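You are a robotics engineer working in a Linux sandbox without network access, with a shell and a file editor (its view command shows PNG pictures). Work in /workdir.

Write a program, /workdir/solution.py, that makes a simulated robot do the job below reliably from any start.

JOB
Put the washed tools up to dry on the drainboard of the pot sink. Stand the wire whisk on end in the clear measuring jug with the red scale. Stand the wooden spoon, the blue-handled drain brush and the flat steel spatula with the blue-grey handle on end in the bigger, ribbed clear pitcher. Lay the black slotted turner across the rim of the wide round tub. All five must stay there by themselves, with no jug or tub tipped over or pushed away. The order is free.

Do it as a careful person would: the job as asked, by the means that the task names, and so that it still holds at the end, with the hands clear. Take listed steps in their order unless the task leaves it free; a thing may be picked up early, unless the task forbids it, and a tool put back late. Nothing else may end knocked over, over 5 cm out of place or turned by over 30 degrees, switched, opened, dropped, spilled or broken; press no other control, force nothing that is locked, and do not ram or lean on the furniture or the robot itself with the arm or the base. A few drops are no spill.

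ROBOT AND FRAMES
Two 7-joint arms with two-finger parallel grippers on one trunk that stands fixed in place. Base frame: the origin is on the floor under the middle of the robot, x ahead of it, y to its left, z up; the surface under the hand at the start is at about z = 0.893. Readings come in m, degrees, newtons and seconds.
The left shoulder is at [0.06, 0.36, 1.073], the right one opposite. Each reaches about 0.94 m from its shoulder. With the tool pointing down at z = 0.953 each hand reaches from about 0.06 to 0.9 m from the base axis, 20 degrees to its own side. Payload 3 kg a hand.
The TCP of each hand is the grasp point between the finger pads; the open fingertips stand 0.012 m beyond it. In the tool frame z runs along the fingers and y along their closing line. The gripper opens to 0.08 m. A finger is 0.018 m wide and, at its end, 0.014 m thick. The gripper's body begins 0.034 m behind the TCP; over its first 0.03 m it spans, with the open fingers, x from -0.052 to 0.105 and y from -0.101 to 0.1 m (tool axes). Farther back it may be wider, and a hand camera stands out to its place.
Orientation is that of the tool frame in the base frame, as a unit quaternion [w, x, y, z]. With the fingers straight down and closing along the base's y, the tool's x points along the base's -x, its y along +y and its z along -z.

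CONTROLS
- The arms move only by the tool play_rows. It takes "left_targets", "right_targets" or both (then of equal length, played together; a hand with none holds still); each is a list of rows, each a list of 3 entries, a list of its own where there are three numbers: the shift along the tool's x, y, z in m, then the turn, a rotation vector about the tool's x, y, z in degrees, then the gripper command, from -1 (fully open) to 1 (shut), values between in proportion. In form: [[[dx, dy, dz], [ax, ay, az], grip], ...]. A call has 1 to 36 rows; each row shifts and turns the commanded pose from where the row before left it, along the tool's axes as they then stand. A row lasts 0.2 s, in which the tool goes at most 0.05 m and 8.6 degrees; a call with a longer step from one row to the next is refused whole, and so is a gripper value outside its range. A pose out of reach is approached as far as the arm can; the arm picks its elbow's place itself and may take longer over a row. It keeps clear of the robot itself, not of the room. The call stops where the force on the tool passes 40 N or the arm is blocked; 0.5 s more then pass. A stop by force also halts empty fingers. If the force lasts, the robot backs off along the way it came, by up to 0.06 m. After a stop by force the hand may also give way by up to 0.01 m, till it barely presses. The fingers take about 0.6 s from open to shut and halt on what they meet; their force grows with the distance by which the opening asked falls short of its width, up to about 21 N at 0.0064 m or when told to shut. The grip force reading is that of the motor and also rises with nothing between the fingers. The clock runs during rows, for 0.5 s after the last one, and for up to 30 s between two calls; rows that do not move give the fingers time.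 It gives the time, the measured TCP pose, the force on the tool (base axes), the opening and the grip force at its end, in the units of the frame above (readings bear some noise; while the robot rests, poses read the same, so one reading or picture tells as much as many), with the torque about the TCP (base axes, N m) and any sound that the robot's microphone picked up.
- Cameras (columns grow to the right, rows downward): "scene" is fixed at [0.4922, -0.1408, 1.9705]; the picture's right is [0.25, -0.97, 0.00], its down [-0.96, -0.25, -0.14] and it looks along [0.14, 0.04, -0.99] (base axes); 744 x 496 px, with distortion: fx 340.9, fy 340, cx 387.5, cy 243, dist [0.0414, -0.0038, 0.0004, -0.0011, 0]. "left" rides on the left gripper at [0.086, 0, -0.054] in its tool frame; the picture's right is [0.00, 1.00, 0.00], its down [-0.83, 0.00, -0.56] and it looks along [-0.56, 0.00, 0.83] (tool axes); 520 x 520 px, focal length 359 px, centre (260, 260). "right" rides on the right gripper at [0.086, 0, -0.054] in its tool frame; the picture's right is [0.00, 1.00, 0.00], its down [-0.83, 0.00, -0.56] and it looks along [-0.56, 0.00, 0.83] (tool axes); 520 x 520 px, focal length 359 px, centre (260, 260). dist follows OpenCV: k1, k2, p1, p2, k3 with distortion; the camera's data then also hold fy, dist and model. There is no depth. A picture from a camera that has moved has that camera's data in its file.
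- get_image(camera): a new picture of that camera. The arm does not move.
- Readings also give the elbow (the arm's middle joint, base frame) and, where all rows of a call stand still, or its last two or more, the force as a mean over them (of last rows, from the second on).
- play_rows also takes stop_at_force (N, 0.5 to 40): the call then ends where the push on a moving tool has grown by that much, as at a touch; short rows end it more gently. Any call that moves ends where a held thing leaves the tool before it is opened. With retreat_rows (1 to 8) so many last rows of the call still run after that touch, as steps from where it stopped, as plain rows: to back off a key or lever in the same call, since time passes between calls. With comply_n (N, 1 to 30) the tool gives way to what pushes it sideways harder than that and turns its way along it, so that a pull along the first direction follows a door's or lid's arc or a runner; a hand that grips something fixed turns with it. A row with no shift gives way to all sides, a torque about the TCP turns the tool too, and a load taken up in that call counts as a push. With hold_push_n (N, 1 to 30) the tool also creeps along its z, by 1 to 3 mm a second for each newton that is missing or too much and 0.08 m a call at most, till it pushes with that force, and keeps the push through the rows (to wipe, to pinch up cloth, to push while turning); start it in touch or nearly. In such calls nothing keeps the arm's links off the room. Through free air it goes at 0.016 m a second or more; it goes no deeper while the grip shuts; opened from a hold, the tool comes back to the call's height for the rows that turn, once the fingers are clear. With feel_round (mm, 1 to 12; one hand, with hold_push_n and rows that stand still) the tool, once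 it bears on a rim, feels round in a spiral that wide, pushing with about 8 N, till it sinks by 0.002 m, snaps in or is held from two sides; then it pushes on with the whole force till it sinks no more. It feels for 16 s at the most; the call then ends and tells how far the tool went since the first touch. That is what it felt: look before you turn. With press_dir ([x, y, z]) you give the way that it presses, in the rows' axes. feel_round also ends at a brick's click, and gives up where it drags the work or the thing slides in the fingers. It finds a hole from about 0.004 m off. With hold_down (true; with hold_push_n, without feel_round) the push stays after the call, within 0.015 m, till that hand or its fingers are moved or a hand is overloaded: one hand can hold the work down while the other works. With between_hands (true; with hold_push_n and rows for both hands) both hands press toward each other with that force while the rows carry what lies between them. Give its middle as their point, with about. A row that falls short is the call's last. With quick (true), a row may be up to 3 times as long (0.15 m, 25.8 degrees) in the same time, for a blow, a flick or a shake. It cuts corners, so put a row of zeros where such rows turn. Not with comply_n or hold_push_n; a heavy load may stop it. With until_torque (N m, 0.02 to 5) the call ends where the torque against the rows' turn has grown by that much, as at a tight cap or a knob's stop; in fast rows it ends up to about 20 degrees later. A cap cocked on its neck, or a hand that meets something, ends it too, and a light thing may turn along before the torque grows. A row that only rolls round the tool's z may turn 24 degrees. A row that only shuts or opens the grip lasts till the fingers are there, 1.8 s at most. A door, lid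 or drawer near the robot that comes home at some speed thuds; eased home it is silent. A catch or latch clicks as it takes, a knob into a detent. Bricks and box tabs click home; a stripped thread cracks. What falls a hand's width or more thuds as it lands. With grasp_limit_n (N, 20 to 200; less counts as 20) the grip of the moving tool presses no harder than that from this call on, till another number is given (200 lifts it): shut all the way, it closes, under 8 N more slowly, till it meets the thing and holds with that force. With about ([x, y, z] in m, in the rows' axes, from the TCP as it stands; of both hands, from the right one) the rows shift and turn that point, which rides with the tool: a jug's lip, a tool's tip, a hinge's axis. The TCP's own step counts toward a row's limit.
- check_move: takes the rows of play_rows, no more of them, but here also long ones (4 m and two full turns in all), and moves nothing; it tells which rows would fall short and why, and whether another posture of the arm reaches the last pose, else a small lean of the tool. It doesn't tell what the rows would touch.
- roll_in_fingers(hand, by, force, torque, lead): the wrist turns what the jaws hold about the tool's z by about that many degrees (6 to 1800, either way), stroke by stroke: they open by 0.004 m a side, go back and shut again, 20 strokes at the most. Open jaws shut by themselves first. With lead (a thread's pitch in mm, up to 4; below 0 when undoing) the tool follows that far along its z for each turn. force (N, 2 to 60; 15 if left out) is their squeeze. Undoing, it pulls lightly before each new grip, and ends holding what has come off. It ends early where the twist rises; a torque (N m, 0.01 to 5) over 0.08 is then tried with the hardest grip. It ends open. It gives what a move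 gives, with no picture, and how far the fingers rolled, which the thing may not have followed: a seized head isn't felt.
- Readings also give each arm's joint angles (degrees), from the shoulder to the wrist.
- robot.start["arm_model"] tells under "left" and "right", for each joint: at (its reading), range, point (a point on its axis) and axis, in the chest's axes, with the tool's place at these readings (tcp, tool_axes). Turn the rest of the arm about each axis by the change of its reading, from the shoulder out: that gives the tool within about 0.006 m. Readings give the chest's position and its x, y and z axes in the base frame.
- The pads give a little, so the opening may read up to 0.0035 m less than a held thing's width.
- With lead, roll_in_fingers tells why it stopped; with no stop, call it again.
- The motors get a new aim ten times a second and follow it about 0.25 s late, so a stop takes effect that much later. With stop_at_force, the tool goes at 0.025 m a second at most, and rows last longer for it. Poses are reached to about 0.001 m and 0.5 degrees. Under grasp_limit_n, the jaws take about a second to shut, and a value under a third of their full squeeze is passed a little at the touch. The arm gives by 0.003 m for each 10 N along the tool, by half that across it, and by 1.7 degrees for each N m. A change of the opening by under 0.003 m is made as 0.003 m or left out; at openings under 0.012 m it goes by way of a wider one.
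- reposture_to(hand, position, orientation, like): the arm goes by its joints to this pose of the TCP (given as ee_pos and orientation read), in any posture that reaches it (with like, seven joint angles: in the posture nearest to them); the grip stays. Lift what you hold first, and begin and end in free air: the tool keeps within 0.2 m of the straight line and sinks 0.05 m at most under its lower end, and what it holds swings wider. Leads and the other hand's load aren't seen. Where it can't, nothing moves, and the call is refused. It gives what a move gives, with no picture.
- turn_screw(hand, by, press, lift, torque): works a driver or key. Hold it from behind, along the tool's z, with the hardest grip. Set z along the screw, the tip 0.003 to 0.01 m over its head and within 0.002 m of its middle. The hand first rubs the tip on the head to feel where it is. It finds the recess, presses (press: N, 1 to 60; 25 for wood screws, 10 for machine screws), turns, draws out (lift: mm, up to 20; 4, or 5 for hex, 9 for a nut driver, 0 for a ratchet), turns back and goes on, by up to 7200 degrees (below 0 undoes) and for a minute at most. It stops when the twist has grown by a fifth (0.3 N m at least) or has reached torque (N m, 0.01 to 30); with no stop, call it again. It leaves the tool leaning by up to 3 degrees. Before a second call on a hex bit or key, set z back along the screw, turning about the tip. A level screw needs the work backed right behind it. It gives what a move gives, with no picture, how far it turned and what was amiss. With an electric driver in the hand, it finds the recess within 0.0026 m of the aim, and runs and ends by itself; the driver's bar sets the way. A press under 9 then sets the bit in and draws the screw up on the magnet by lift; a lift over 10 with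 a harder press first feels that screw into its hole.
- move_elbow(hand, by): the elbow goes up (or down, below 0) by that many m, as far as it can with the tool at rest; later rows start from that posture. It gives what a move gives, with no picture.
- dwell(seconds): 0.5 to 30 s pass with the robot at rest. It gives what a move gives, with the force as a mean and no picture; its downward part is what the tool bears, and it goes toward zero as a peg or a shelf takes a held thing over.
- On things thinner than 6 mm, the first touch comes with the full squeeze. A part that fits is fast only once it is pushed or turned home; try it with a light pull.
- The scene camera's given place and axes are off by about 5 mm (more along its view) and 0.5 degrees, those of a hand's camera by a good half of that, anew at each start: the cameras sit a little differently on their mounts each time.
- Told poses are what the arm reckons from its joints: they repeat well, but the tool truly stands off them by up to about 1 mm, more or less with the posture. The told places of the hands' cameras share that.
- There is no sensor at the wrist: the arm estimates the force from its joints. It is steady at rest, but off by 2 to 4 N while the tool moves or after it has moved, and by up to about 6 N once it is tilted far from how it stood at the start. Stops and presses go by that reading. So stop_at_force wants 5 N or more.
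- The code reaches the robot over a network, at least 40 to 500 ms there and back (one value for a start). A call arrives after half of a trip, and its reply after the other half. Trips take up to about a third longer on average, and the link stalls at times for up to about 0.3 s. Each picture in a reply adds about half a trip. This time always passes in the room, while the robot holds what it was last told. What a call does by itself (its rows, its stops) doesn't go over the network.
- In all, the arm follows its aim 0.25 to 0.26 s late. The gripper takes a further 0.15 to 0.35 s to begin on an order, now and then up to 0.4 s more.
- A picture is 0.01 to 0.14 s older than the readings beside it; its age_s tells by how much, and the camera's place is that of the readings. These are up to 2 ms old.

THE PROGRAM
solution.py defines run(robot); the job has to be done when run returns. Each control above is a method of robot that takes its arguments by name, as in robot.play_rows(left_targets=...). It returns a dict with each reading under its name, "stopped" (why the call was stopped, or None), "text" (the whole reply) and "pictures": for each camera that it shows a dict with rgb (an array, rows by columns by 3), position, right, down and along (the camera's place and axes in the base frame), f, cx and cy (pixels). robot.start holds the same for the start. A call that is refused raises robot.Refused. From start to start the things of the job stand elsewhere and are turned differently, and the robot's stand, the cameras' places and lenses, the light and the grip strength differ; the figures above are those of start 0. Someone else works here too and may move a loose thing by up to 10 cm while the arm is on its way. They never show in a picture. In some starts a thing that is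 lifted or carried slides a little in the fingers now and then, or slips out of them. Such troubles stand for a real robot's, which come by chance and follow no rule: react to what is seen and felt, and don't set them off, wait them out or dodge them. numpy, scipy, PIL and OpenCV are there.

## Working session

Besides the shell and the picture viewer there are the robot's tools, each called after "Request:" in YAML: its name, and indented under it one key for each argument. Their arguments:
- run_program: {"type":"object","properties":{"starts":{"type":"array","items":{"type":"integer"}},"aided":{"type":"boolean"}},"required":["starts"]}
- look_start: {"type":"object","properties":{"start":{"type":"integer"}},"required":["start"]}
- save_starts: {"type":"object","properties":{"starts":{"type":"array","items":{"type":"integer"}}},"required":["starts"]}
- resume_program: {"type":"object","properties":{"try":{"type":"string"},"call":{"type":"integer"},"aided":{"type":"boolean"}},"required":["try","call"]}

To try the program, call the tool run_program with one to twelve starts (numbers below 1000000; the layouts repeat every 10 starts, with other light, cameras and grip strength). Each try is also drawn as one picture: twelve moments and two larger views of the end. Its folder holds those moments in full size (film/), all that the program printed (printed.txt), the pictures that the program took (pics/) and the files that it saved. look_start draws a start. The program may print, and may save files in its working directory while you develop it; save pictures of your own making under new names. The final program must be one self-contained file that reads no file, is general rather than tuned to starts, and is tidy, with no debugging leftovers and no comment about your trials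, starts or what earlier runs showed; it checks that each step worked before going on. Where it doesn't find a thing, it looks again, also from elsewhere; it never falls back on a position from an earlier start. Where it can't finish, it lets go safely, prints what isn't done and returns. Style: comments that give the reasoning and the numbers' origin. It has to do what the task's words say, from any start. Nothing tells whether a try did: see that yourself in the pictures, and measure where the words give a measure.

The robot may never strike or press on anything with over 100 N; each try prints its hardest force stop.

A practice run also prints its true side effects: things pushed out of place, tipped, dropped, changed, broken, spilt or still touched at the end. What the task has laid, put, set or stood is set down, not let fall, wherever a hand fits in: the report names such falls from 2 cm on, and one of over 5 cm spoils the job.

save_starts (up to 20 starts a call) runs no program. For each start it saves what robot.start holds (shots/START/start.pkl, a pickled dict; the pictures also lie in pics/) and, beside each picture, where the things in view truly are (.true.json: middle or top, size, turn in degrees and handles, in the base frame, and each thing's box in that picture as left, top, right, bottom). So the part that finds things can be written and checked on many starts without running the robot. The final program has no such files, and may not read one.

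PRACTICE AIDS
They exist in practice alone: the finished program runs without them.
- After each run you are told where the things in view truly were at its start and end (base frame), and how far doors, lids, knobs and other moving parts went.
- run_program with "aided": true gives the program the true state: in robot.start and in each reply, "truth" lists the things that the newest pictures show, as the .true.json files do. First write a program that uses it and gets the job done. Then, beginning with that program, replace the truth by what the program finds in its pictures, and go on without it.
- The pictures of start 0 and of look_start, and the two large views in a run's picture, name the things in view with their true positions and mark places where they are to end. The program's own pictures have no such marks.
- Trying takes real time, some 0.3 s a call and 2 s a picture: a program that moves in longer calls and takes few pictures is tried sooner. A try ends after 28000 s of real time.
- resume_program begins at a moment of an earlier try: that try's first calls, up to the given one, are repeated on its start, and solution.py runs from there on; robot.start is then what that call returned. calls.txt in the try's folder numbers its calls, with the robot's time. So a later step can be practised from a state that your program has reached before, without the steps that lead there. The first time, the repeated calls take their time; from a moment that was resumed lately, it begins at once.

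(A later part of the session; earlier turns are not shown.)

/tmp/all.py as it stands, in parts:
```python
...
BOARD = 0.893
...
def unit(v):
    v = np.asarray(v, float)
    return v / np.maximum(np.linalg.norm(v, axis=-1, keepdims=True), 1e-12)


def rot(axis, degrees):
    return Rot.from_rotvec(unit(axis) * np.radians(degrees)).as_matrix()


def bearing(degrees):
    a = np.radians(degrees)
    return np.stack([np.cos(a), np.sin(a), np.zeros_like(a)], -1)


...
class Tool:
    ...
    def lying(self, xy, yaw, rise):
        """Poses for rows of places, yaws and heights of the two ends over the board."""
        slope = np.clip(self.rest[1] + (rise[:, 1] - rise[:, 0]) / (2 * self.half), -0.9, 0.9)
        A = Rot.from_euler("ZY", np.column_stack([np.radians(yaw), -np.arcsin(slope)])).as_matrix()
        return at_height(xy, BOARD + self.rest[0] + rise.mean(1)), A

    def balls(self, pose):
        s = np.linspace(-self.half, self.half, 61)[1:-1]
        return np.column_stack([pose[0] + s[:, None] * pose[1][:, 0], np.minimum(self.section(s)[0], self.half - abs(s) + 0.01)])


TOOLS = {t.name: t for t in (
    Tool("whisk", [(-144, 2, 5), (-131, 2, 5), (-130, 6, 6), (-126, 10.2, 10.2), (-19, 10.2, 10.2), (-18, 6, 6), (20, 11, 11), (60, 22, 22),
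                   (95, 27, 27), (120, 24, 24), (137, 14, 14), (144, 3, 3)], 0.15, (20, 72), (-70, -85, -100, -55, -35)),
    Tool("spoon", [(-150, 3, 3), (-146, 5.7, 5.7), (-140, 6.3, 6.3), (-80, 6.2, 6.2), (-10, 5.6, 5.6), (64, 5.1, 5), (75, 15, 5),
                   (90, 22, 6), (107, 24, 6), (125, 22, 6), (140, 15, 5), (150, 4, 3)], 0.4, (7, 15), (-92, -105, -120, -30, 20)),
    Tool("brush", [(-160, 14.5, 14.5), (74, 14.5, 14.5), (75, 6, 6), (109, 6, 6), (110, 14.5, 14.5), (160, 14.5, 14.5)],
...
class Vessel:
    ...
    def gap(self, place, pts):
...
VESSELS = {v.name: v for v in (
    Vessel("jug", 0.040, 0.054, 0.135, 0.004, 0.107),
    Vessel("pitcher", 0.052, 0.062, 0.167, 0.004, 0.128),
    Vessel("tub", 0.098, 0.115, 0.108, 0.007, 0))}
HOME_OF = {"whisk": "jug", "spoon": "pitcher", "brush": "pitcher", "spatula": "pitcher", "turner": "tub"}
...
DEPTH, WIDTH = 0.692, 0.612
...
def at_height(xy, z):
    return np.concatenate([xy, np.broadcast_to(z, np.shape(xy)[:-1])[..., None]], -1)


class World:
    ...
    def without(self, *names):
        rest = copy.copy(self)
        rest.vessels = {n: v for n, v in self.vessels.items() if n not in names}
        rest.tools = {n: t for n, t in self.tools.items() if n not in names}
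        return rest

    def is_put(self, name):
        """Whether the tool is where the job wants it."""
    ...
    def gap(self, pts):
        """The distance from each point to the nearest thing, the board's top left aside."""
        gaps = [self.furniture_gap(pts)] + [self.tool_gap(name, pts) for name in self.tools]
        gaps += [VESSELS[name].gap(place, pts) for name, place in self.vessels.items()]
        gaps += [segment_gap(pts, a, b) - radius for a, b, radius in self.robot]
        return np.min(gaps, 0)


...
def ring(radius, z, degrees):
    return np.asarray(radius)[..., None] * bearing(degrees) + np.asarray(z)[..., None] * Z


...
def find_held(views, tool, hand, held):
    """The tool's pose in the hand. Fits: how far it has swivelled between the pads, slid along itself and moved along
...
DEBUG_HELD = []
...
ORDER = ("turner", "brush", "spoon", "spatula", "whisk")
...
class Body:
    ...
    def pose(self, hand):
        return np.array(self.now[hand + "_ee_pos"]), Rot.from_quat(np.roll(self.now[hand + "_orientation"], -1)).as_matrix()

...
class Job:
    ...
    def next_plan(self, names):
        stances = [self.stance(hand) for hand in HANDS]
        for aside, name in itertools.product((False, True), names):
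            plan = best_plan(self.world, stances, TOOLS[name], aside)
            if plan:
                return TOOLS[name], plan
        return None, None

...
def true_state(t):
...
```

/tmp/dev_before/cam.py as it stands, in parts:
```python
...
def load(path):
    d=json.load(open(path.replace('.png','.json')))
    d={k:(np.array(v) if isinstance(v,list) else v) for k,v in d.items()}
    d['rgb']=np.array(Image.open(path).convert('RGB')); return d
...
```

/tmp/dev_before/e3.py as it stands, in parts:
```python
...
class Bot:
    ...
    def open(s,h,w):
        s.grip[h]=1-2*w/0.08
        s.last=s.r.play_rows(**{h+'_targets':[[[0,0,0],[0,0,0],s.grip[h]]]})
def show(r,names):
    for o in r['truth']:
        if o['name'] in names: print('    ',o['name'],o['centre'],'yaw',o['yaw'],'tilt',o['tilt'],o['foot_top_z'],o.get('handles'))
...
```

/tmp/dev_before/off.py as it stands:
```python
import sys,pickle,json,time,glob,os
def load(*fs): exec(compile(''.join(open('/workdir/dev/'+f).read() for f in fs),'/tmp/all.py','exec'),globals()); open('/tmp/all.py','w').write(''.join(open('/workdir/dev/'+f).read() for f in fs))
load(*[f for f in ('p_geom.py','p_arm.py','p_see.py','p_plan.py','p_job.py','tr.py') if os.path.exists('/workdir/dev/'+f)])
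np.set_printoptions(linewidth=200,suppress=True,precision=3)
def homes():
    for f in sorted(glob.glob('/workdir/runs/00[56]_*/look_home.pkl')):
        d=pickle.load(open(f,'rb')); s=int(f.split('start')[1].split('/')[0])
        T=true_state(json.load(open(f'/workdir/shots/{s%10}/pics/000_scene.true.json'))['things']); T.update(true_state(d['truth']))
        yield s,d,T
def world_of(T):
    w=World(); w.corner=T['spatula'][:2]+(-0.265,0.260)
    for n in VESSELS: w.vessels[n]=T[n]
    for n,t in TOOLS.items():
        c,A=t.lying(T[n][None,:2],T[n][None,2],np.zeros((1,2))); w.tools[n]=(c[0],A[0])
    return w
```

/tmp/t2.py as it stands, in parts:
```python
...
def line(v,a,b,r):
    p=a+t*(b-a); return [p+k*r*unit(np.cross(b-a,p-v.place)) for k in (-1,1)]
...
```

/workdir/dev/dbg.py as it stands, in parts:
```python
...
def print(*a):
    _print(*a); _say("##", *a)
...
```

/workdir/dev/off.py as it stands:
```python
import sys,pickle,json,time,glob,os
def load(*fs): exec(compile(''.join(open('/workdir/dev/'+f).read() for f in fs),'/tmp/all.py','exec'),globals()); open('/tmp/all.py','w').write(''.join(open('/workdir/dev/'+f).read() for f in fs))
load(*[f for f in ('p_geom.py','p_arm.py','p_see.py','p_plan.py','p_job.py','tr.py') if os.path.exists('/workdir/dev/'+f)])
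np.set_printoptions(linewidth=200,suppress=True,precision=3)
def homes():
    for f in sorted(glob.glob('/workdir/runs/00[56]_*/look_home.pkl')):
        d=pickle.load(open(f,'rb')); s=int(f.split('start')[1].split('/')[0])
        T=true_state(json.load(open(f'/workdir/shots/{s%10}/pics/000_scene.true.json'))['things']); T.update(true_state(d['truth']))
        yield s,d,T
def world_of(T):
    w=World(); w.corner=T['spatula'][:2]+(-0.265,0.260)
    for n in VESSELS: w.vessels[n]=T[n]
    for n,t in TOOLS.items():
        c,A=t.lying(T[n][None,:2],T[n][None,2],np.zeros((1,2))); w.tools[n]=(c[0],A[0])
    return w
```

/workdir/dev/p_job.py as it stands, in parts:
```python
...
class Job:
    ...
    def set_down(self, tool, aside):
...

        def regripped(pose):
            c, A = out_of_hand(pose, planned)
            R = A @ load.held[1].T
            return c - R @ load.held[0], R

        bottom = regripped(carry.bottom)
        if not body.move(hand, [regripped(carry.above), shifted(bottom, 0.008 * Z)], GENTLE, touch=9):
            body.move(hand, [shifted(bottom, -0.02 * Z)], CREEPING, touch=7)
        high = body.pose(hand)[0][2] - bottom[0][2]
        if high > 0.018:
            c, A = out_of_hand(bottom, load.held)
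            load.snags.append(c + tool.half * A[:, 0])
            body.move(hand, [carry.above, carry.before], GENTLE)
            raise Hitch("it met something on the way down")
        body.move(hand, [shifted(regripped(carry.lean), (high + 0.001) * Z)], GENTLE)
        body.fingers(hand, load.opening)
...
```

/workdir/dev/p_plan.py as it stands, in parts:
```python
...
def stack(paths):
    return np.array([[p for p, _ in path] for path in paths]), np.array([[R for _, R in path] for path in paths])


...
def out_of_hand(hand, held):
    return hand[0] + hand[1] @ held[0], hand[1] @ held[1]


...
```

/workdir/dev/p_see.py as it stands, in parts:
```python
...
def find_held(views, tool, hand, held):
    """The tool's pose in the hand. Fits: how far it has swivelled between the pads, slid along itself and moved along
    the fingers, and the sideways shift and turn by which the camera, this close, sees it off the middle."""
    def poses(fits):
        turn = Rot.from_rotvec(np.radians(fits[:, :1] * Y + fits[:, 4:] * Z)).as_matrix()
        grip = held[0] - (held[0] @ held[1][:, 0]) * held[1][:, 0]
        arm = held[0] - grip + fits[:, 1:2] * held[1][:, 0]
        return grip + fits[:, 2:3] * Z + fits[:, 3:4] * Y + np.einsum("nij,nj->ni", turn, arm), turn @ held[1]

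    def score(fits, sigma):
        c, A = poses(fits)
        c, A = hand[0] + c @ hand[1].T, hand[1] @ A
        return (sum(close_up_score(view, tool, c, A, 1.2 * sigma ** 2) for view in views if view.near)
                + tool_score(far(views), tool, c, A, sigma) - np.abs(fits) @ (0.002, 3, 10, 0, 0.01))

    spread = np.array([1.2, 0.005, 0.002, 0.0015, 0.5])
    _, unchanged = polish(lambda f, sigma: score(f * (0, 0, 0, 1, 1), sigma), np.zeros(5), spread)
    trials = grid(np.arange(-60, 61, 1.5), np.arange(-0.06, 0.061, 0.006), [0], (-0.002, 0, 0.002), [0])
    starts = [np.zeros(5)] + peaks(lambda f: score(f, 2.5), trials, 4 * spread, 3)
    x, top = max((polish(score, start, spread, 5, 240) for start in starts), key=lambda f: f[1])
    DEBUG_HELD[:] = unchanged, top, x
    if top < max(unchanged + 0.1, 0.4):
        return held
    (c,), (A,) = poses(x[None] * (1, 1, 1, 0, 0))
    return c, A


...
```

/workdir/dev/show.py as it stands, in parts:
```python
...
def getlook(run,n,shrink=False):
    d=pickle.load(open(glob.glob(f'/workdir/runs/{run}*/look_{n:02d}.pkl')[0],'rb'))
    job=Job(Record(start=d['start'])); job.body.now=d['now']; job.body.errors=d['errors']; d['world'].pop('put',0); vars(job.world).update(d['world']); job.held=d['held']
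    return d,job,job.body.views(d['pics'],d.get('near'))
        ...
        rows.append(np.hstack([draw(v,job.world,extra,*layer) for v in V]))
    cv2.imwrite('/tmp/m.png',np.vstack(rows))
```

```bash
cd /workdir; grep -v "same:" runs/012_start58/log.txt | cut -c1-220 | awk 'NR>10'
```

```text
  tub 0.00/0.31 True True at [0.739 0.148 3.481] err [-1. -4.]
  jug 0.00/0.79 True True at [ 0.652 -0.207 -0.217] err [ 2. -7.]
  pitcher 0.00/0.53 True True at [  0.774  -0.063 267.438] err [ 4. -3.]
  brush 0.00/0.68 True True put=False c [0.558 0.104 0.908] lean 90 to 93 err [ 3. -7. -6.]
  spoon 0.00/0.73 True True put=False c [0.417 0.227 0.9  ] lean 91 to -178 err [ 1. -0. -3.]
  spatula 0.00/0.69 True True put=False c [ 0.435 -0.001  0.898] lean 89 to -58 err [-0. -3.  0.]
  turner 0.00/0.62 True True put=True c [0.732 0.142 1.011] lean 90 to -111 err [ -0. -14.   2.]
  whisk 0.00/0.53 True True put=False c [ 0.37  -0.242  0.913] lean 94 to 177 err [-3. -5. -7.]
  plan brush None checks 0/0
  plan spoon left aside=False total 4.4 grasp 0.9 open 0.032 held [-92.  -0.  11.] cost 0.7 head 23 tip 0 entry [-8. -4.] foot [30. 15.] lean 7 to 23 z 1.1400 checks 2/0
## Taking the spoon with the left hand.
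-- look 2 t=234.1 cpu=25
-- look 3 t=256.7 cpu=28
  held -0.10/0.74 x [13.8 -4.7 -4.1  1.9  0.2] CHANGED c [ 0.661 -0.112  1.248] lean 14 to -156 err [-0. -1.  5.]
  brush 0.03/0.67 True True put=False c [0.589 0.108 0.908] lean 90 to 82 err [1. 0. 0.]
  carry cost 0.0 head 23 tip 0 entry [-8. -4.] foot [30. 15.] lean 7 to 23 z 1.1361
-- look 4 t=264.6 cpu=33
  held 0.76/0.78 x [ 0.6 -0.   1.1  1.7  0.2] same c [ 0.766 -0.067  1.24 ] lean 0 to -123 err [1. 0. 5.]
  stop: stopped in row 8 (left hand): the force on the tool changed by as much ([0.7598, -0.0693, 1.1393], [3.9, -0.6, -1.0])
-- look 5 t=294.6 cpu=37
  spoon 0.71/0.92 True True put=True c [ 0.823 -0.046  1.046] lean 7 to 26 err [ 4. -4.  1.]
  plan brush None checks 4/0
  plan spatula left aside=False total 3.2 grasp 0.0 open 0.055 held [-66.  -0.   8.] cost 2.8 head 23 tip 0 entry [-8. -4.] foot [21. -2.] lean 19 to 98 z 1.1410 checks 8/0
## Taking the spatula with the left hand.
-- look 6 t=311.5 cpu=45
-- look 7 t=327.5 cpu=47
  held 1.28/1.34 x [-0.2  3.2  0.1  1.1  0.3] same c [ 0.644 -0.117  1.268] lean 0 to 112 err [1. 0. 4.]
  carry cost 2.4 head 23 tip 0 entry [-8. -4.] foot [21. -2.] lean 19 to 98 z 1.1405
-- look 8 t=334.1 cpu=51
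  held 1.04/1.19 x [-0.  11.9 -0.4  1.1  0. ] CHANGED c [ 0.766 -0.068  1.254] lean 0 to 11 err [ 1.  0. -2.]
## Hitch: the tool or its place has shifted
-- look 9 t=337.3 cpu=52
  held 1.27/1.32 x [-0.2 -3.3 -0.1  1.4  0. ] same c [ 0.645 -0.117  1.255] lean 0 to -7 err [ 1.  1. -2.]
  carry cost 2.2 head 23 tip 0 entry [-8. -4.] foot [19. -2.] lean 18 to 83 z 1.1523
-- look 10 t=343.9 cpu=56
  held 0.87/1.18 x [-0.1 -3.2  0.7  1.2  0. ] CHANGED c [ 0.765 -0.066  1.27 ] lean 0 to -10 err [ 0. -0.  1.]
  stop: stopped in row 10 (left hand): the force on the tool changed by as muc ([0.7591, -0.0701, 1.1501], [1.5, -1.0, -5.2])
-- look 11 t=374.4 cpu=59
  spatula 0.24/0.88 True True put=True c [ 0.8   -0.02   1.049] lean 32 to 59 err [ 3. -4.  0.]
  plan brush None checks 11/0
  plan whisk left aside=False total 4.7 grasp 0.2 open 0.050 held [-70.  -0.   1.] cost 3.7 head -61 tip 0 entry [0. 0.] foot [-4. 16.] lean 24 to -76 z 1.1120 checks 14/0
## Taking the whisk with the left hand.
-- look 12 t=392.8 cpu=68
-- look 13 t=416.9 cpu=72
  held 0.30/0.45 x [ 1.1 -5.1  0.2  2.1 -0.8] CHANGED c [ 0.589 -0.096  1.208] lean 1 to 140 err [ 5. -6. 10.]
  tub 0.19/0.29 False False at [0.739 0.148 3.481] err [-1. -4.]
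  carry cost 2.9 head -61 tip 0 entry [0. 0.] foot [-4. 16.] lean 24 to -76 z 1.1064
-- look 14 t=423.8 cpu=75
  held 0.38/0.48 x [ 0.4  0.6 -0.   1.5 -0.3] same c [ 0.652 -0.208  1.202] lean 0 to 128 err [ 5. -7. 10.]
  stop: stopped in row 5 (left hand): the force on the tool changed by as much ([0.6523, -0.2048, 1.1148], [1.0, 2.1, -2.1])
-- look 15 t=452.9 cpu=77
  whisk 0.50/0.58 True True put=True c [ 0.662 -0.241  1.03 ] lean 28 to -72 err [  5. -12.   3.]
  plan brush None checks 16/0
  plan brush left aside=True total 3.4 grasp 2.7 open 0.059 held [50. -2. 17.] cost 0.5 head 116 tip 0 entry [-140.   89.] foot [-140.   89.] lean 90 to -180 z 0.9180 checks 18/0
## Taking the brush with the left hand.
-- look 16 t=466.2 cpu=84
-- look 17 t=481.7 cpu=86
  held 0.44/0.75 x [-2.2 -2.2 -0.7  0.5  1. ] CHANGED c [0.473 0.028 0.967] lean 92 to 179 err [4. 1. 0.]
  carry cost 0.1 head 122 tip 0 entry [-140.   89.] foot [-140.   89.] lean 90 to -180 z 0.9165
-- look 18 t=485.6 cpu=88
  held 0.75/0.79 x [-0.5 -3.3 -0.   0.4  0.9] same c [0.474 0.026 0.968] lean 90 to 180 err [ 3.  1. -0.]
  stop: stopped in row 9 (left hand): the force on the tool changed by as much ([0.5266, 0.0214, 0.9174], [1.1, -0.9, -0.2])
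-- look 19 t=504.2 cpu=89
  brush 0.53/0.77 True True put=False c [0.468 0.02  0.908] lean 90 to 178 err [-2. -3.  0.]
  plan brush right aside=False total 4.9 grasp 0.0 open 0.059 held [-80.   0.   0.] cost 4.0 head 53 tip 0 entry [-16.  24.] foot [-18.  20.] lean 9 to 68 z 1.1380 checks 23/0
## Taking the brush with the right hand.
-- look 20 t=518.5 cpu=96
-- look 21 t=539.5 cpu=97
  held 0.51/1.04 x [ 4.7 -2.  -2.7  0.1 -0. ] CHANGED c [ 0.68  -0.139  1.251] lean 5 to -128 err [-2. -1.  6.]
  carry cost 3.3 head 53 tip 0 entry [-16.  24.] foot [-18.  20.] lean 9 to 68 z 1.1358
-- look 22 t=545.1 cpu=100
  held 0.87/1.11 x [ 0.3  0.5 -0.6 -0.1  0.2] CHANGED c [ 0.757 -0.037  1.25 ] lean 1 to -95 err [-1. -0.  6.]
  stop: stopped in row 7 (right hand): the force on the tool changed by as muc ([0.7593, -0.0364, 1.1408], [2.1, -2.1, 3.1])
-- look 23 t=577.9 cpu=101
  brush 0.43/0.88 True True put=True c [ 0.778 -0.019  1.056] lean 13 to 42 err [ 2. -4. -0.]
## All five tools are put up to dry.
```

View /workdir/runs/012_start58/film.png

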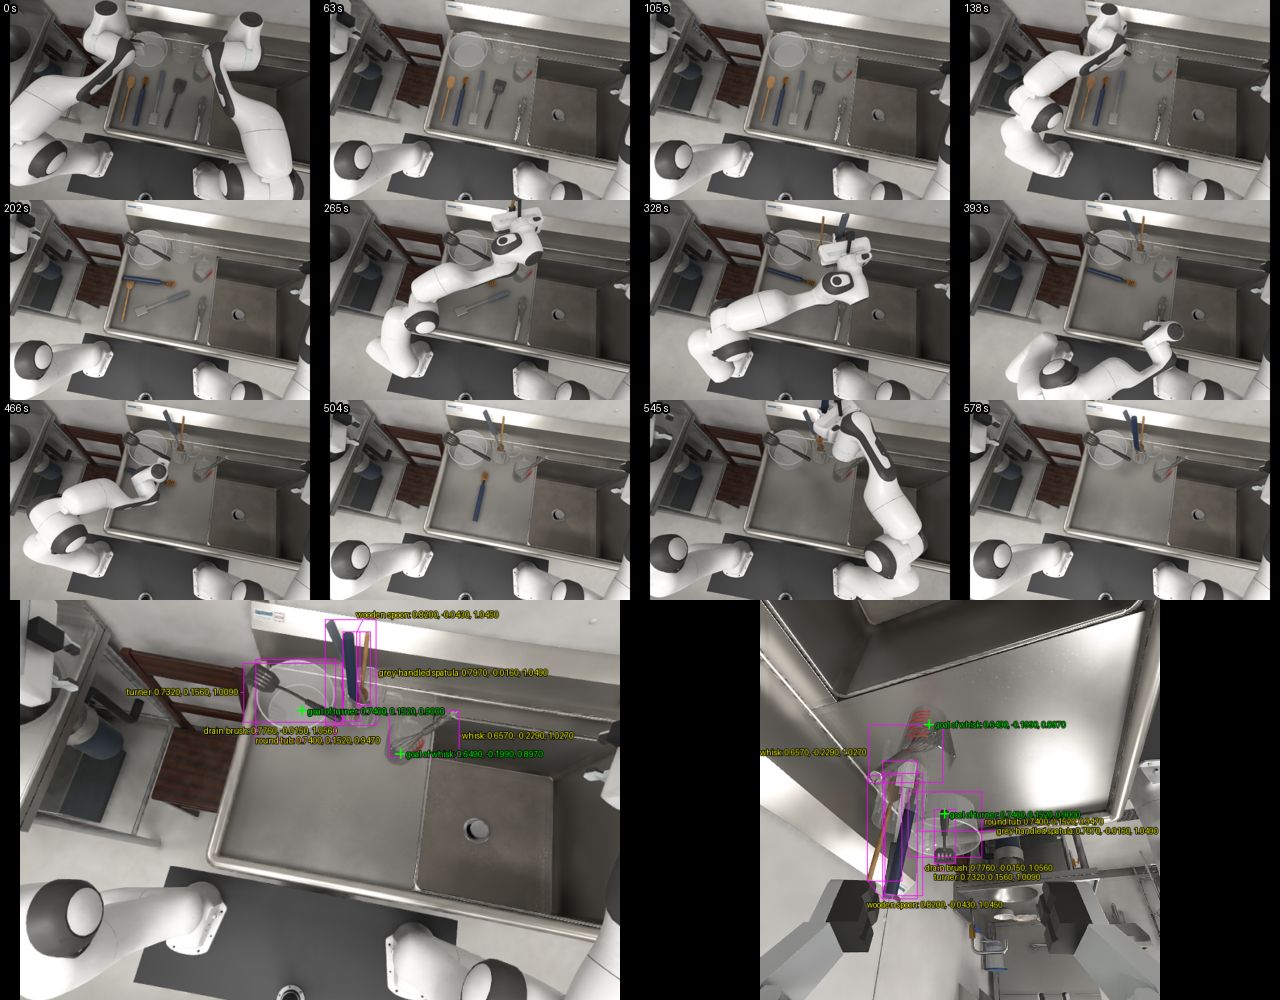

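```bash
cd /workdir; cat > /tmp/hs.py <<'EOF'
import sys
exec(open('/workdir/dev/show.py').read())
cv2.setNumThreads(1)
if len(sys.argv)>3: exec(open(sys.argv[3]).read())
part=int(sys.argv[1]); only=sys.argv[2].split(','); R=[]; k=0; rng=np.random.default_rng(1)
for f in sorted(glob.glob('/workdir/runs/01[012]_*/look_*.pkl')):
    d=pickle.load(open(f,'rb'))
    if d['held'] is None: continue
    name=[m for m in ORDER if m not in d['world']['tools']][0]
    if name not in only: continue
    k+=1; a=rng.choice([-1,1])*rng.uniform(5,30); sl=rng.uniform(-0.012,0.012)
    if k%2!=part: continue
    run=f.split('/')[-2]; n=int(f[-6:-4]); d,job,V=getlook(run,n); tool=TOOLS[name]; hand=job.body.pose(d['near']); held=job.held
    ref=find_held(V,tool,hand,held); u0,t0,x0=DEBUG_HELD
    T=rot(Y,a); grip=ref[0]-(ref[0]@ref[1][:,0])*ref[1][:,0]
    wrong=(grip+T@(ref[0]-grip+sl*ref[1][:,0]),T@ref[1])
    got=find_held(V,tool,hand,wrong); u,t,x=DEBUG_HELD
    tip=lambda h: h[0]+tool.half*h[1][:,0]
    R.append((run,n,name,u0,t0,a,u,t,x[0],1000*np.linalg.norm(tip(got)-tip(ref))))
pickle.dump(R,open(f'/tmp/hs{part}.pkl','wb'))
EOF
cat > /tmp/hs2.py <<'EOF'
import pickle,numpy as np
np.set_printoptions(suppress=True,precision=2,linewidth=200)
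R=pickle.load(open('/tmp/hs0.pkl','rb'))+pickle.load(open('/tmp/hs1.pkl','rb'))
for name in sorted({r[2] for r in R}):
    a=np.array([r[3:] for r in R if r[2]==name])
    print(name,len(a),'top',np.percentile(a[:,1],[0,10,50]),'unch(perturbed)',np.percentile(a[:,3],[50,90,100]),'tip err',np.percentile(a[:,6],[50,90,100]),'bad',(a[:,6]>12).sum())
    for r in [r for r in R if r[2]==name and r[-1]>12][:12]: print('   ',r[:2],np.array(r[3:]))
EOF
export OMP_NUM_THREADS=1 OPENBLAS_NUM_THREADS=1; A=whisk,spoon,brush,spatula,turner; time (python3 /tmp/hs.py 0 $A & python3 /tmp/hs.py 1 $A; wait); python3 /tmp/hs2.py
```

```text
brush 26 top [0.73 0.78 0.98] unch(perturbed) [-0.11  0.11  0.22] tip err [0.47 3.29 6.42] bad 0
spatula 45 top [0.76 0.87 1.08] unch(perturbed) [-0.13  0.35  0.45] tip err [1.91 4.65 9.23] bad 0
spoon 30 top [0.74 0.75 0.85] unch(perturbed) [0.01 0.18 0.24] tip err [ 0.89  2.29 38.23] bad 1
    ('010_start45', 14) [  0.89   1.03  16.48   0.01   0.68 -15.55  38.23]
turner 24 top [0.48 0.57 0.83] unch(perturbed) [-0.1   0.22  0.28] tip err [ 3.69 10.57 13.66] bad 2
    ('011_start58', 7) [ 0.33  0.48  6.63  0.21  0.52 -3.34 12.87]
    ('010_start45', 4) [  0.75   0.79 -18.53   0.08   0.72  16.08  13.66]
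whisk 40 top [0.16 0.26 0.41] unch(perturbed) [-0.03  0.03  0.08] tip err [ 42.73 103.32 111.94] bad 24
    ('010_start44', 20) [  0.28   0.38  29.52  -0.01   0.29 -29.46 111.94]
    ('010_start45', 23) [ 0.11  0.32  8.7  -0.06  0.29 -9.54 33.95]
    ('010_start46', 21) [  0.19   0.35 -15.57  -0.03   0.21  14.58  58.04]
    ('010_start47', 20) [  0.16   0.34 -14.51   0.02   0.32  15.07  54.96]
    ('011_start48', 26) [  0.38   0.41 -24.37  -0.12   0.33  22.86  92.18]
    ('011_start50', 20) [  0.15   0.24  27.63  -0.03   0.18 -26.54 100.32]
    ('011_start51', 27) [  0.24   0.29 -24.35  -0.01   0.24  23.82  90.41]
    ('011_start52', 25) [  0.1    0.16  28.47  -0.18   0.07 -29.77 102.84]
    ('011_start53', 34) [  0.42   0.46 -29.11  -0.12   0.38  28.99 108.59]
    ('011_start58', 33) [  0.21   0.37  25.16  -0.03   0.3  -23.96  95.09]
    ('011_start58', 35) [  0.34   0.41 -11.09  -0.03   0.39  11.65  40.89]
    ('011_start59', 24) [  0.25   0.32 -13.83   0.07   0.29  14.11  51.66]
real	2m29.025s
user	4m52.001s
sys	0m2.228s
```

```bash
cd /workdir; sed -i 's/if top < max(unchanged + 0.1, 0.4):/if top < unchanged + 0.1:/' dev/p_see.py; sed -i 's/shifted(bottom, -0.02 \* Z)\], CREEPING/shifted(bottom, -0.03 * Z)], CREEPING/' dev/p_job.py
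cat > /tmp/lay.py <<'EOF'
exec(open('/workdir/dev/off.py').read())
for s in range(10):
    T=true_state(json.load(open(f'/workdir/shots/{s}/pics/000_scene.true.json'))['things'])
    for c in ('left','right'): T={**true_state(json.load(open(f'/workdir/shots/{s}/pics/000_{c}.true.json'))['things']),**T}
    st=pickle.load(open(f'/workdir/shots/{s}/start.pkl','rb'))
    o=T['spatula'][:2]-(0.467,0.04) if 'spatula' in T else T['brush'][:2]-(0.42,0.14)
    print(s,o.round(2),' '.join(f"{n[:4]}({T[n][0]-o[0]:.2f},{T[n][1]-o[1]:.2f},{T[n][2]:.0f})" for n in ('whisk','turner','spatula','brush','spoon','jug','pitcher','tub') if n in T), np.round(st['left_ee_pos'],2), np.round(st['right_ee_pos'],2))
EOF
python3 /tmp/lay.py
```

```text
0 [ 0.1  -0.05] whis(0.38,-0.21,0) turn(0.42,-0.07,0) spat(0.47,0.04,180) brus(0.42,0.14,0) spoo(0.38,0.22,-174) jug(0.60,-0.25,93) pitc(0.76,-0.21,-6) tub(0.73,0.15,0) [0.55 0.13 1.2 ] [ 0.59 -0.33  1.25]
1 [0.   0.05] whis(0.39,-0.19,173) turn(0.42,-0.07,0) spat(0.47,0.04,180) brus(0.42,0.14,0) spoo(0.38,0.23,5) jug(0.65,-0.20,0) pitc(0.77,-0.06,-90) tub(0.73,0.15,0) [0.55 0.24 1.15] [ 0.52 -0.21  1.19]
2 [ 0.1  -0.05] whis(0.42,-0.19,3) turn(0.42,-0.07,0) spat(0.47,0.04,180) brus(0.42,0.14,0) spoo(0.42,0.23,0) jug(0.65,-0.20,0) pitc(0.77,-0.06,-90) tub(0.73,0.15,0) [0.61 0.18 1.16] [ 0.51 -0.32  1.16]
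3 [ 0.05 -0.05] whis(0.39,-0.24,18) turn(0.47,-0.06,175) spat(0.47,0.04,180) brus(0.42,0.14,0) spoo(0.39,0.21,-2) jug(0.65,-0.20,0) pitc(0.77,-0.06,-90) tub(0.73,0.15,0) [0.46 0.16 1.25] [ 0.48 -0.24  1.15]
4 [0.1  0.05] whis(0.38,-0.21,0) turn(0.44,-0.08,-178) spat(0.47,0.04,180) brus(0.42,0.17,2) spoo(0.42,0.23,0) jug(0.65,-0.20,0) pitc(0.77,-0.06,-90) tub(0.78,0.15,0) [0.53 0.35 1.19] [ 0.55 -0.19  1.23]
5 [0. 0.] whis(0.38,-0.16,180) turn(0.47,-0.05,179) spat(0.47,0.04,180) brus(0.42,0.14,0) spoo(0.42,0.23,0) jug(0.65,-0.20,0) pitc(0.77,-0.06,-90) tub(0.73,0.15,0) [0.6  0.26 1.23] [ 0.48 -0.18  1.17]
6 [0.05 0.  ] whis(0.39,-0.19,-180) turn(0.42,-0.07,0) spat(0.47,0.04,180) brus(0.42,0.14,0) spoo(0.43,0.23,-179) jug(0.65,-0.20,0) pitc(0.77,-0.06,-90) tub(0.73,0.15,0) [0.52 0.24 1.15] [ 0.56 -0.2   1.21]
7 [0.05 0.  ] whis(0.38,-0.21,0) turn(0.39,-0.06,-173) spat(0.47,0.04,180) brus(0.42,0.14,0) spoo(0.42,0.23,0) jug(0.65,-0.20,0) pitc(0.77,-0.06,-90) tub(0.73,0.15,0) [0.55 0.24 1.17] [ 0.62 -0.25  1.17]
8 [0. 0.] whis(0.37,-0.24,-4) turn(0.44,-0.07,-8) spat(0.47,0.04,180) brus(0.42,0.14,0) spoo(0.42,0.23,0) jug(0.65,-0.20,0) pitc(0.77,-0.06,-90) tub(0.73,0.15,0) [0.62 0.2  1.17] [ 0.65 -0.21  1.18]
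9 [0. 0.] whis(0.38,-0.21,0) turn(0.42,-0.07,0) spat(0.47,0.04,180) brus(0.42,0.14,0) spoo(0.42,0.23,0) jug(0.62,-0.18,-88) pitc(0.77,-0.06,-90) tub(0.73,0.15,0) [0.53 0.24 1.19] [ 0.56 -0.19  1.25]
```

```bash
cd /workdir; cat > dev/rand.py <<'EOF'
import sys
exec(open('/workdir/dev/show.py').read())
cv2.setNumThreads(1)
NOM={'whisk':(0.38,-0.21,0),'turner':(0.42,-0.07,0),'spatula':(0.467,0.04,180),'brush':(0.42,0.14,0),'spoon':(0.42,0.23,0),'jug':(0.65,-0.2,0),'pitcher':(0.77,-0.06,-90),'tub':(0.73,0.15,0)}
def put(w,n,x):
    if n in VESSELS: w.vessels[n]=np.array(x,float)
    else: c,A=TOOLS[n].lying(np.array([x[:2]]),np.array([x[2]]),np.zeros((1,2))); w.tools[n]=(c[0],A[0])
def free(w,n):
    if n in VESSELS:
        v=VESSELS[n]; x=w.vessels[n]; pts=np.vstack([at_height(x[:2],BOARD)+ring(r,z,np.arange(0,360,15.)) for r,z in ((v.base,0.01),(v.rim,0.1),(v.base/2,0.01))]+[at_height(x[:2],BOARD+0.07)+bearing(x[2])*v.handle])
    else: c,A=w.tools[n]; pts=c+TOOLS[n].skin@A.T
    return w.without(n).gap(pts).min()>0.012 and pts[:,1].min()>w.corner[1]-WIDTH+0.005 and pts[:,0].min()>w.corner[0] and pts[:,1].max()<w.corner[1]
def layout(seed):
    r=np.random.default_rng(seed); o=np.array([r.choice([0,0.05,0.1]),r.choice([-0.05,0,0.05]),0]); w=World(); w.corner=o[:2]+(0.202,0.30)
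    for n,x in NOM.items(): put(w,n,o+x)
    for n in r.permutation(list(NOM)):
        if r.random()<0.5: continue
        for _ in range(50):
            d=np.array([*r.uniform(-1,1,2)*(r.choice([0.06,0.15])),r.uniform(-180,180)]) if n in VESSELS else np.array([*r.uniform(-.06,.06,2),r.uniform(-20,20)+180*(r.random()<0.5)])
            put(w,n,o+NOM[n]+d)
            if free(w,n): break
            put(w,n,o+NOM[n])
    return w,o,r
def slide(w,name,r):
    v=VESSELS[HOME_OF[name]]; place=w.vessels[v.name]; c,A=w.tools[name]; t=TOOLS[name]
    k=(BOARD+v.height-c[2])/A[2,0]; mouth=c+k*A[:,0]; out=unit(at_height(mouth[:2]-place[:2],0))
    foot=at_height(place[:2],BOARD+v.floor)-out*(v.base-{'spoon':0.006,'spatula':0.008,'whisk':0.02}[name]); down=unit(foot-mouth)
    flat=unit(np.cross(down,np.cross(Z,out))); B=np.stack([down,np.cross(flat,down),flat],-1); old=w.tools[name]; w.tools[name]=(foot-t.half*down,B)
    if w.without(name,v.name).gap(TOOLS[name].balls(w.tools[name])[:,:3]).min()<0.004: w.tools[name]=old
def simulate(seed,verbose=False):
    d,job,V=getlook('012_start58',5); job.body.can_follow=lambda h,p: True
    job.world,o,r=layout(seed); w=job.world; line=[]; t0=time.time()
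    for _ in range(9):
        todo=[n for n in ORDER if not w.is_put(n)]
        if not todo: break
        tool,plan=job.next_plan(todo)
        if plan is None: line.append('STUCK '+','.join(todo)); break
        line.append(f"{tool.name[:4]}-{plan.hand[0]}{'-ASIDE' if plan.aside else ''} {plan.cost:.0f}")
        w.tools[tool.name]=out_of_hand(plan.carry.lean,plan.grasp.held)
        if not plan.aside and tool.name in ('spatula','whisk','spoon') and (tool.name!='spoon' or r.random()<0.5): slide(w,tool.name,r)
    else: line.append('LOOP')
    print(seed,o[:2],' | '.join(line),f'{time.time()-t0:.0f}s',flush=True)
    return job
if 'rand.py' in sys.argv[0]:
    for seed in map(int,sys.argv[1:]): simulate(seed)
EOF
export OMP_NUM_THREADS=1 OPENBLAS_NUM_THREADS=1; time (python3 dev/rand.py $(seq 0 2 78) > /tmp/ra0.txt & python3 dev/rand.py $(seq 1 2 79) > /tmp/ra1.txt; wait); cat /tmp/ra0.txt /tmp/ra1.txt | sort -n
```

```text
Still running in the background as job /tmp/bash_jobs.1000/90a2377b3ecd (pid 4212).
```

```bash
cat /tmp/bash_jobs.1000/90a2377b3ecd/stdout; tail -5 /tmp/bash_jobs.1000/90a2377b3ecd/stderr
```

```text
0 [0.1 0. ] turn-l 2 | brus-r 17 | spat-r 11 | whis-r 5 | STUCK spoon 16s
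1 [0.05 0.  ] turn-l 3 | brus-l 3 | spat-l 5 | whis-r 5 | spoo-l-ASIDE 3 | spoo-l 8 11s
2 [ 0.1  -0.05] turn-l 1 | brus-r 2 | spoo-r 7 | spat-r 2 | whis-r 3 7s
3 [ 0.1  -0.05] turn-l 1 | brus-r 4 | spoo-r 8 | spat-l 11 | whis-l 3 14s
4 [0.1  0.05] turn-l 1 | whis-r 3 | spat-l 37 | brus-l 12 | spoo-l 37 64s
5 [0.1  0.05] turn-l 1 | brus-l 3 | spoo-r 7 | spat-l 2 | whis-r 3 8s
6 [0.05 0.  ] turn-l 2 | brus-r 3 | spoo-l 10 | spat-r 3 | whis-r 22 9s
7 [0.1 0. ] turn-l 2 | brus-l 17 | spoo-r 7 | spat-r 6 | whis-r 5 12s
8 [ 0.1  -0.05] turn-l 1 | brus-r 3 | spoo-l 7 | spat-r 3 | whis-r 3 8s
9 [0.05 0.05] turn-l 1 | brus-r 3 | spoo-r 7 | spat-l 2 | whis-l 22 9s
10 [0.1  0.05] turn-l 1 | brus-l 2 | spat-l 6 | whis-l 8 | spoo-l-ASIDE 1 | spoo-r 7 12s
11 [ 0.   -0.05] turn-l 1 | brus-l 2 | spoo-r 7 | spat-r 3 | whis-l 4 7s
12 [ 0.05 -0.05] turn-l 2 | brus-r 3 | spoo-l 7 | spat-r 12 | whis-r 5 9s
13 [0.1  0.05] turn-l 1 | brus-l 6 | spoo-l 6 | spat-r 6 | whis-r 3 7s
14 [0.   0.05] turn-l 2 | brus-r 6 | spoo-l 8 | whis-r 5 | STUCK spatula 23s
15 [0.1  0.05] turn-l 8 | brus-l 2 | spoo-l 6 | whis-r 3 | STUCK spatula 9s
16 [0.05 0.  ] turn-l 1 | brus-r 3 | spat-l 5 | whis-r 5 | spoo-r-ASIDE 3 | spoo-r 4 8s
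17 [0.1  0.05] turn-l 1 | brus-l 5 | spoo-l 10 | spat-r 3 | whis-r 3 13s
18 [0.1 0. ] turn-l 3 | whis-r 5 | brus-r-ASIDE 1 | brus-r-ASIDE 1 | brus-r-ASIDE 1 | brus-r-ASIDE 1 | brus-r-ASIDE 1 | brus-r-ASIDE 1 | brus-r-ASIDE 1 | LOOP 176s
19 [0.05 0.  ] turn-l 1 | brus-l 2 | spoo-r 7 | spat-r 9 | whis-r 3 12s
20 [ 0.1  -0.05] turn-l 2 | brus-r 2 | spoo-r 6 | spat-r 21 | whis-r 4 13s
21 [0.   0.05] turn-l 1 | brus-l 3 | spoo-r 7 | spat-l 9 | whis-r 5 11s
22 [0.1 0. ] turn-l 3 | spoo-r 4 | brus-l 16 | spat-r 4 | whis-r 3 24s
23 [0.   0.05] turn-l 1 | brus-r 3 | spoo-r 8 | spat-r 2 | whis-l 4 9s
24 [ 0.05 -0.05] turn-r 1 | brus-r 4 | spoo-r 7 | spat-r 24 | whis-r 3 13s
25 [ 0.05 -0.05] turn-l 2 | brus-l 2 | spoo-l 7 | spat-l 2 | whis-r 11 13s
26 [0.1 0. ] turn-l 1 | brus-r 4 | spoo-r 6 | spat-r 19 | whis-r 3 11s
27 [0.   0.05] turn-l 1 | brus-l 3 | spoo-r 8 | spat-r 5 | whis-l 3 10s
28 [0.05 0.05] turn-l 1 | brus-l 3 | spoo-r 6 | whis-l 2 | STUCK spatula 20s
29 [ 0.1  -0.05] turn-l 4 | brus-r 3 | spoo-l 7 | spat-r 3 | whis-r 3 8s
30 [ 0.   -0.05] turn-r 4 | brus-r 3 | spoo-r 7 | spat-r 4 | whis-l 4 8s
31 [0.05 0.05] turn-l 1 | brus-l 2 | spat-l 5 | whis-l 3 | spoo-l-ASIDE 2 | spoo-l 4 7s
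32 [ 0.1  -0.05] turn-l 5 | brus-r 2 | spat-r 5 | whis-r 3 | STUCK spoon 31s
33 [0.1 0. ] turn-l 2 | brus-r 12 | spoo-r 6 | spat-r 4 | whis-r 3 9s
34 [ 0.   -0.05] turn-l 1 | brus-l 2 | spat-r 7 | whis-l 5 | spoo-r-ASIDE 2 | spoo-r 3 12s
35 [0. 0.] turn-l 1 | brus-r 10 | spoo-r 5 | spat-l 2 | whis-l 4 8s
36 [ 0.05 -0.05] turn-l 1 | brus-r 4 | spat-r 5 | whis-r 4 | spoo-l-ASIDE 2 | spoo-r 4 8s
37 [0.   0.05] turn-l 1 | brus-l 3 | spoo-r 8 | spat-l 4 | whis-l 4 7s
38 [0. 0.] turn-l 1 | brus-l 6 | spoo-r 7 | spat-l 4 | whis-l 4 7s
39 [0.1 0. ] turn-l 1 | brus-r 3 | spoo-l 6 | spat-r 4 | whis-r 3 8s
40 [0.05 0.05] turn-l 1 | brus-l 2 | spoo-r 6 | spat-l 10 | whis-l 2 11s
41 [0.05 0.05] turn-l 1 | brus-l 2 | spoo-r 6 | spat-l 2 | whis-r 3 7s
42 [0.   0.05] turn-l 1 | brus-l 3 | spoo-r 5 | spat-r 2 | whis-l 2 7s
43 [0.05 0.  ] turn-l 2 | brus-r 16 | spoo-l 9 | spat-r 3 | whis-r 3 13s
44 [ 0.1  -0.05] turn-l 1 | brus-r 3 | spoo-r 8 | spat-r 4 | whis-r 3 11s
45 [0.1 0. ] turn-l 1 | brus-r 3 | spoo-l 6 | spat-r 3 | whis-r 3 9s
46 [0.05 0.05] turn-l 2 | brus-l 2 | spoo-r 6 | spat-l 2 | whis-l 2 6s
47 [0.   0.05] turn-l 1 | brus-l 3 | spoo-r 7 | spat-l 9 | whis-l 6 13s
48 [0. 0.] turn-l 1 | brus-l 2 | spoo-r 7 | spat-l 2 | whis-l 2 8s
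49 [0. 0.] turn-l 1 | brus-l 4 | spoo-r 8 | spat-l 2 | whis-l 4 10s
50 [0.1  0.05] turn-l 2 | brus-l 3 | spoo-l 6 | spat-r 3 | whis-l 2 6s
51 [0.05 0.05] turn-l 1 | brus-l 2 | spoo-r 6 | spat-l 10 | whis-l 2 11s
52 [0.1 0. ] turn-l 2 | brus-l 2 | spoo-r 6 | spat-l 2 | whis-r 3 7s
53 [ 0.1  -0.05] turn-l 2 | whis-r 3 | spoo-r 11 | brus-r 10 | spat-r 3 61s
54 [ 0.   -0.05] turn-r 1 | brus-l 2 | spoo-l 5 | spat-r 3 | whis-l 5 6s
55 [0.1  0.05] turn-l 2 | brus-l 3 | spoo-r 6 | spat-l 2 | whis-r 3 7s
56 [0.05 0.05] turn-l 1 | brus-l 3 | spoo-l 11 | spat-r 4 | whis-r 3 7s
57 [0.   0.05] turn-l 1 | brus-l 3 | spoo-r 7 | spat-l 2 | whis-r 3 8s
58 [ 0.05 -0.05] turn-l 1 | brus-l 3 | spoo-l 9 | spat-r 3 | whis-r 11 15s
59 [0.1 0. ] turn-l 1 | brus-r 8 | spoo-r 7 | spat-r 6 | whis-r 3 9s
60 [ 0.   -0.05] turn-l 1 | brus-l 3 | spoo-r 5 | spat-l 15 | whis-l 4 12s
61 [0.05 0.  ] turn-l 1 | brus-r 3 | spoo-r 7 | spat-l 2 | whis-r 5 8s
62 [0.05 0.  ] turn-l 2 | brus-l 2 | spoo-r 6 | spat-l 2 | whis-r 3 7s
63 [0.05 0.  ] turn-l 1 | brus-l 2 | spoo-l 6 | spat-l 2 | whis-r 4 7s
64 [0.05 0.05] turn-l 1 | brus-l 2 | spoo-r 6 | spat-l 2 | whis-l 4 6s
65 [ 0.   -0.05] turn-r 1 | brus-l 2 | spoo-r 7 | spat-l 2 | whis-l 5 8s
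66 [0.1  0.05] turn-l 4 | brus-l 3 | spoo-r 7 | spat-l 16 | whis-r 2 13s
67 [0.1 0. ] turn-l 1 | brus-r 3 | spoo-r 5 | spat-r 6 | whis-l 6 10s
68 [0.05 0.  ] turn-l 1 | brus-r 3 | spoo-r 7 | spat-l 3 | whis-l 4 8s
69 [0. 0.] turn-l 1 | brus-l 3 | spoo-r 6 | spat-r 14 | whis-l-ASIDE 1 | whis-r 4 20s
70 [0.05 0.  ] turn-l 1 | brus-l 3 | spoo-r 5 | spat-l 2 | whis-l 4 7s
71 [ 0.1  -0.05] turn-l 12 | brus-r 2 | spoo-r 7 | spat-r 3 | whis-r 3 14s
72 [0.1  0.05] turn-l 1 | whis-r 3 | brus-r-ASIDE 1 | brus-r-ASIDE 1 | brus-r-ASIDE 1 | brus-r-ASIDE 1 | brus-r-ASIDE 1 | brus-r-ASIDE 1 | brus-r-ASIDE 1 | LOOP 230s
73 [0.1 0. ] turn-l 1 | brus-r 17 | spoo-r 8 | spat-r 10 | whis-l-ASIDE 2 | whis-r 3 23s
74 [0.   0.05] turn-l 1 | brus-l 2 | spoo-r 8 | spat-r 8 | whis-r 4 14s
75 [ 0.05 -0.05] turn-l 1 | brus-r 2 | spoo-l 7 | spat-r 3 | whis-r 4 8s
76 [0.05 0.05] turn-l 1 | brus-l 2 | spoo-r 6 | spat-l 2 | whis-r 3 7s
77 [0.   0.05] turn-l 1 | brus-l 3 | spoo-r 7 | spat-l 3 | whis-l 2 8s
78 [0.1 0. ] turn-l 2 | brus-r 3 | spoo-r 6 | spat-l 2 | whis-r 3 7s
79 [0.   0.05] turn-l 1 | brus-l 3 | spoo-r 7 | spat-l 3 | whis-l 4 8s

real	14m45.898s
user	22m17.051s
sys	0m4.486s
```

```bash
cd /workdir; cat > /tmp/rd.py <<'EOF'
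import sys
exec(open('/workdir/dev/rand.py').read())
def plot(w,title):
    im=np.full((420,400,3),255,np.uint8); P=lambda p:(int(200-p[1]*480),int(410-(p[0]-0.15)*480))
    x,y=w.corner; cv2.rectangle(im,P((x,y)),P((x+DEPTH,y-WIDTH)),(0,0,0),1)
    for n,p in w.vessels.items():
        v=VESSELS[n]; cv2.circle(im,P(p),int(v.rim*480),(200,100,0),1)
        if v.handle: cv2.line(im,P(p[:2]+bearing(p[2])[:2]*v.rim),P(p[:2]+bearing(p[2])[:2]*v.handle),(200,100,0),3)
    col={'whisk':(120,120,120),'spoon':(0,140,220),'brush':(160,0,0),'spatula':(0,160,0),'turner':(0,0,0)}
    for n,(c,A) in w.tools.items():
        for q in c+TOOLS[n].skin@A.T: cv2.circle(im,P(q),1,col[n],-1)
    cv2.putText(im,title,(5,415),0,0.5,(0,0,255)); return im
if 'rd.py' in sys.argv[0]:
    ims=[plot(layout(int(s))[0],s) for s in sys.argv[1:]]
    ims+=[ims[0]*0]*(-len(ims)%4)
    cv2.imwrite('/tmp/m.png',np.vstack([np.hstack(ims[k:k+4]) for k in range(0,len(ims),4)]))
EOF
python3 /tmp/rd.py 0 32 14 15 28 18 72 4 1 10 16 31
```

```text
(no output)
```

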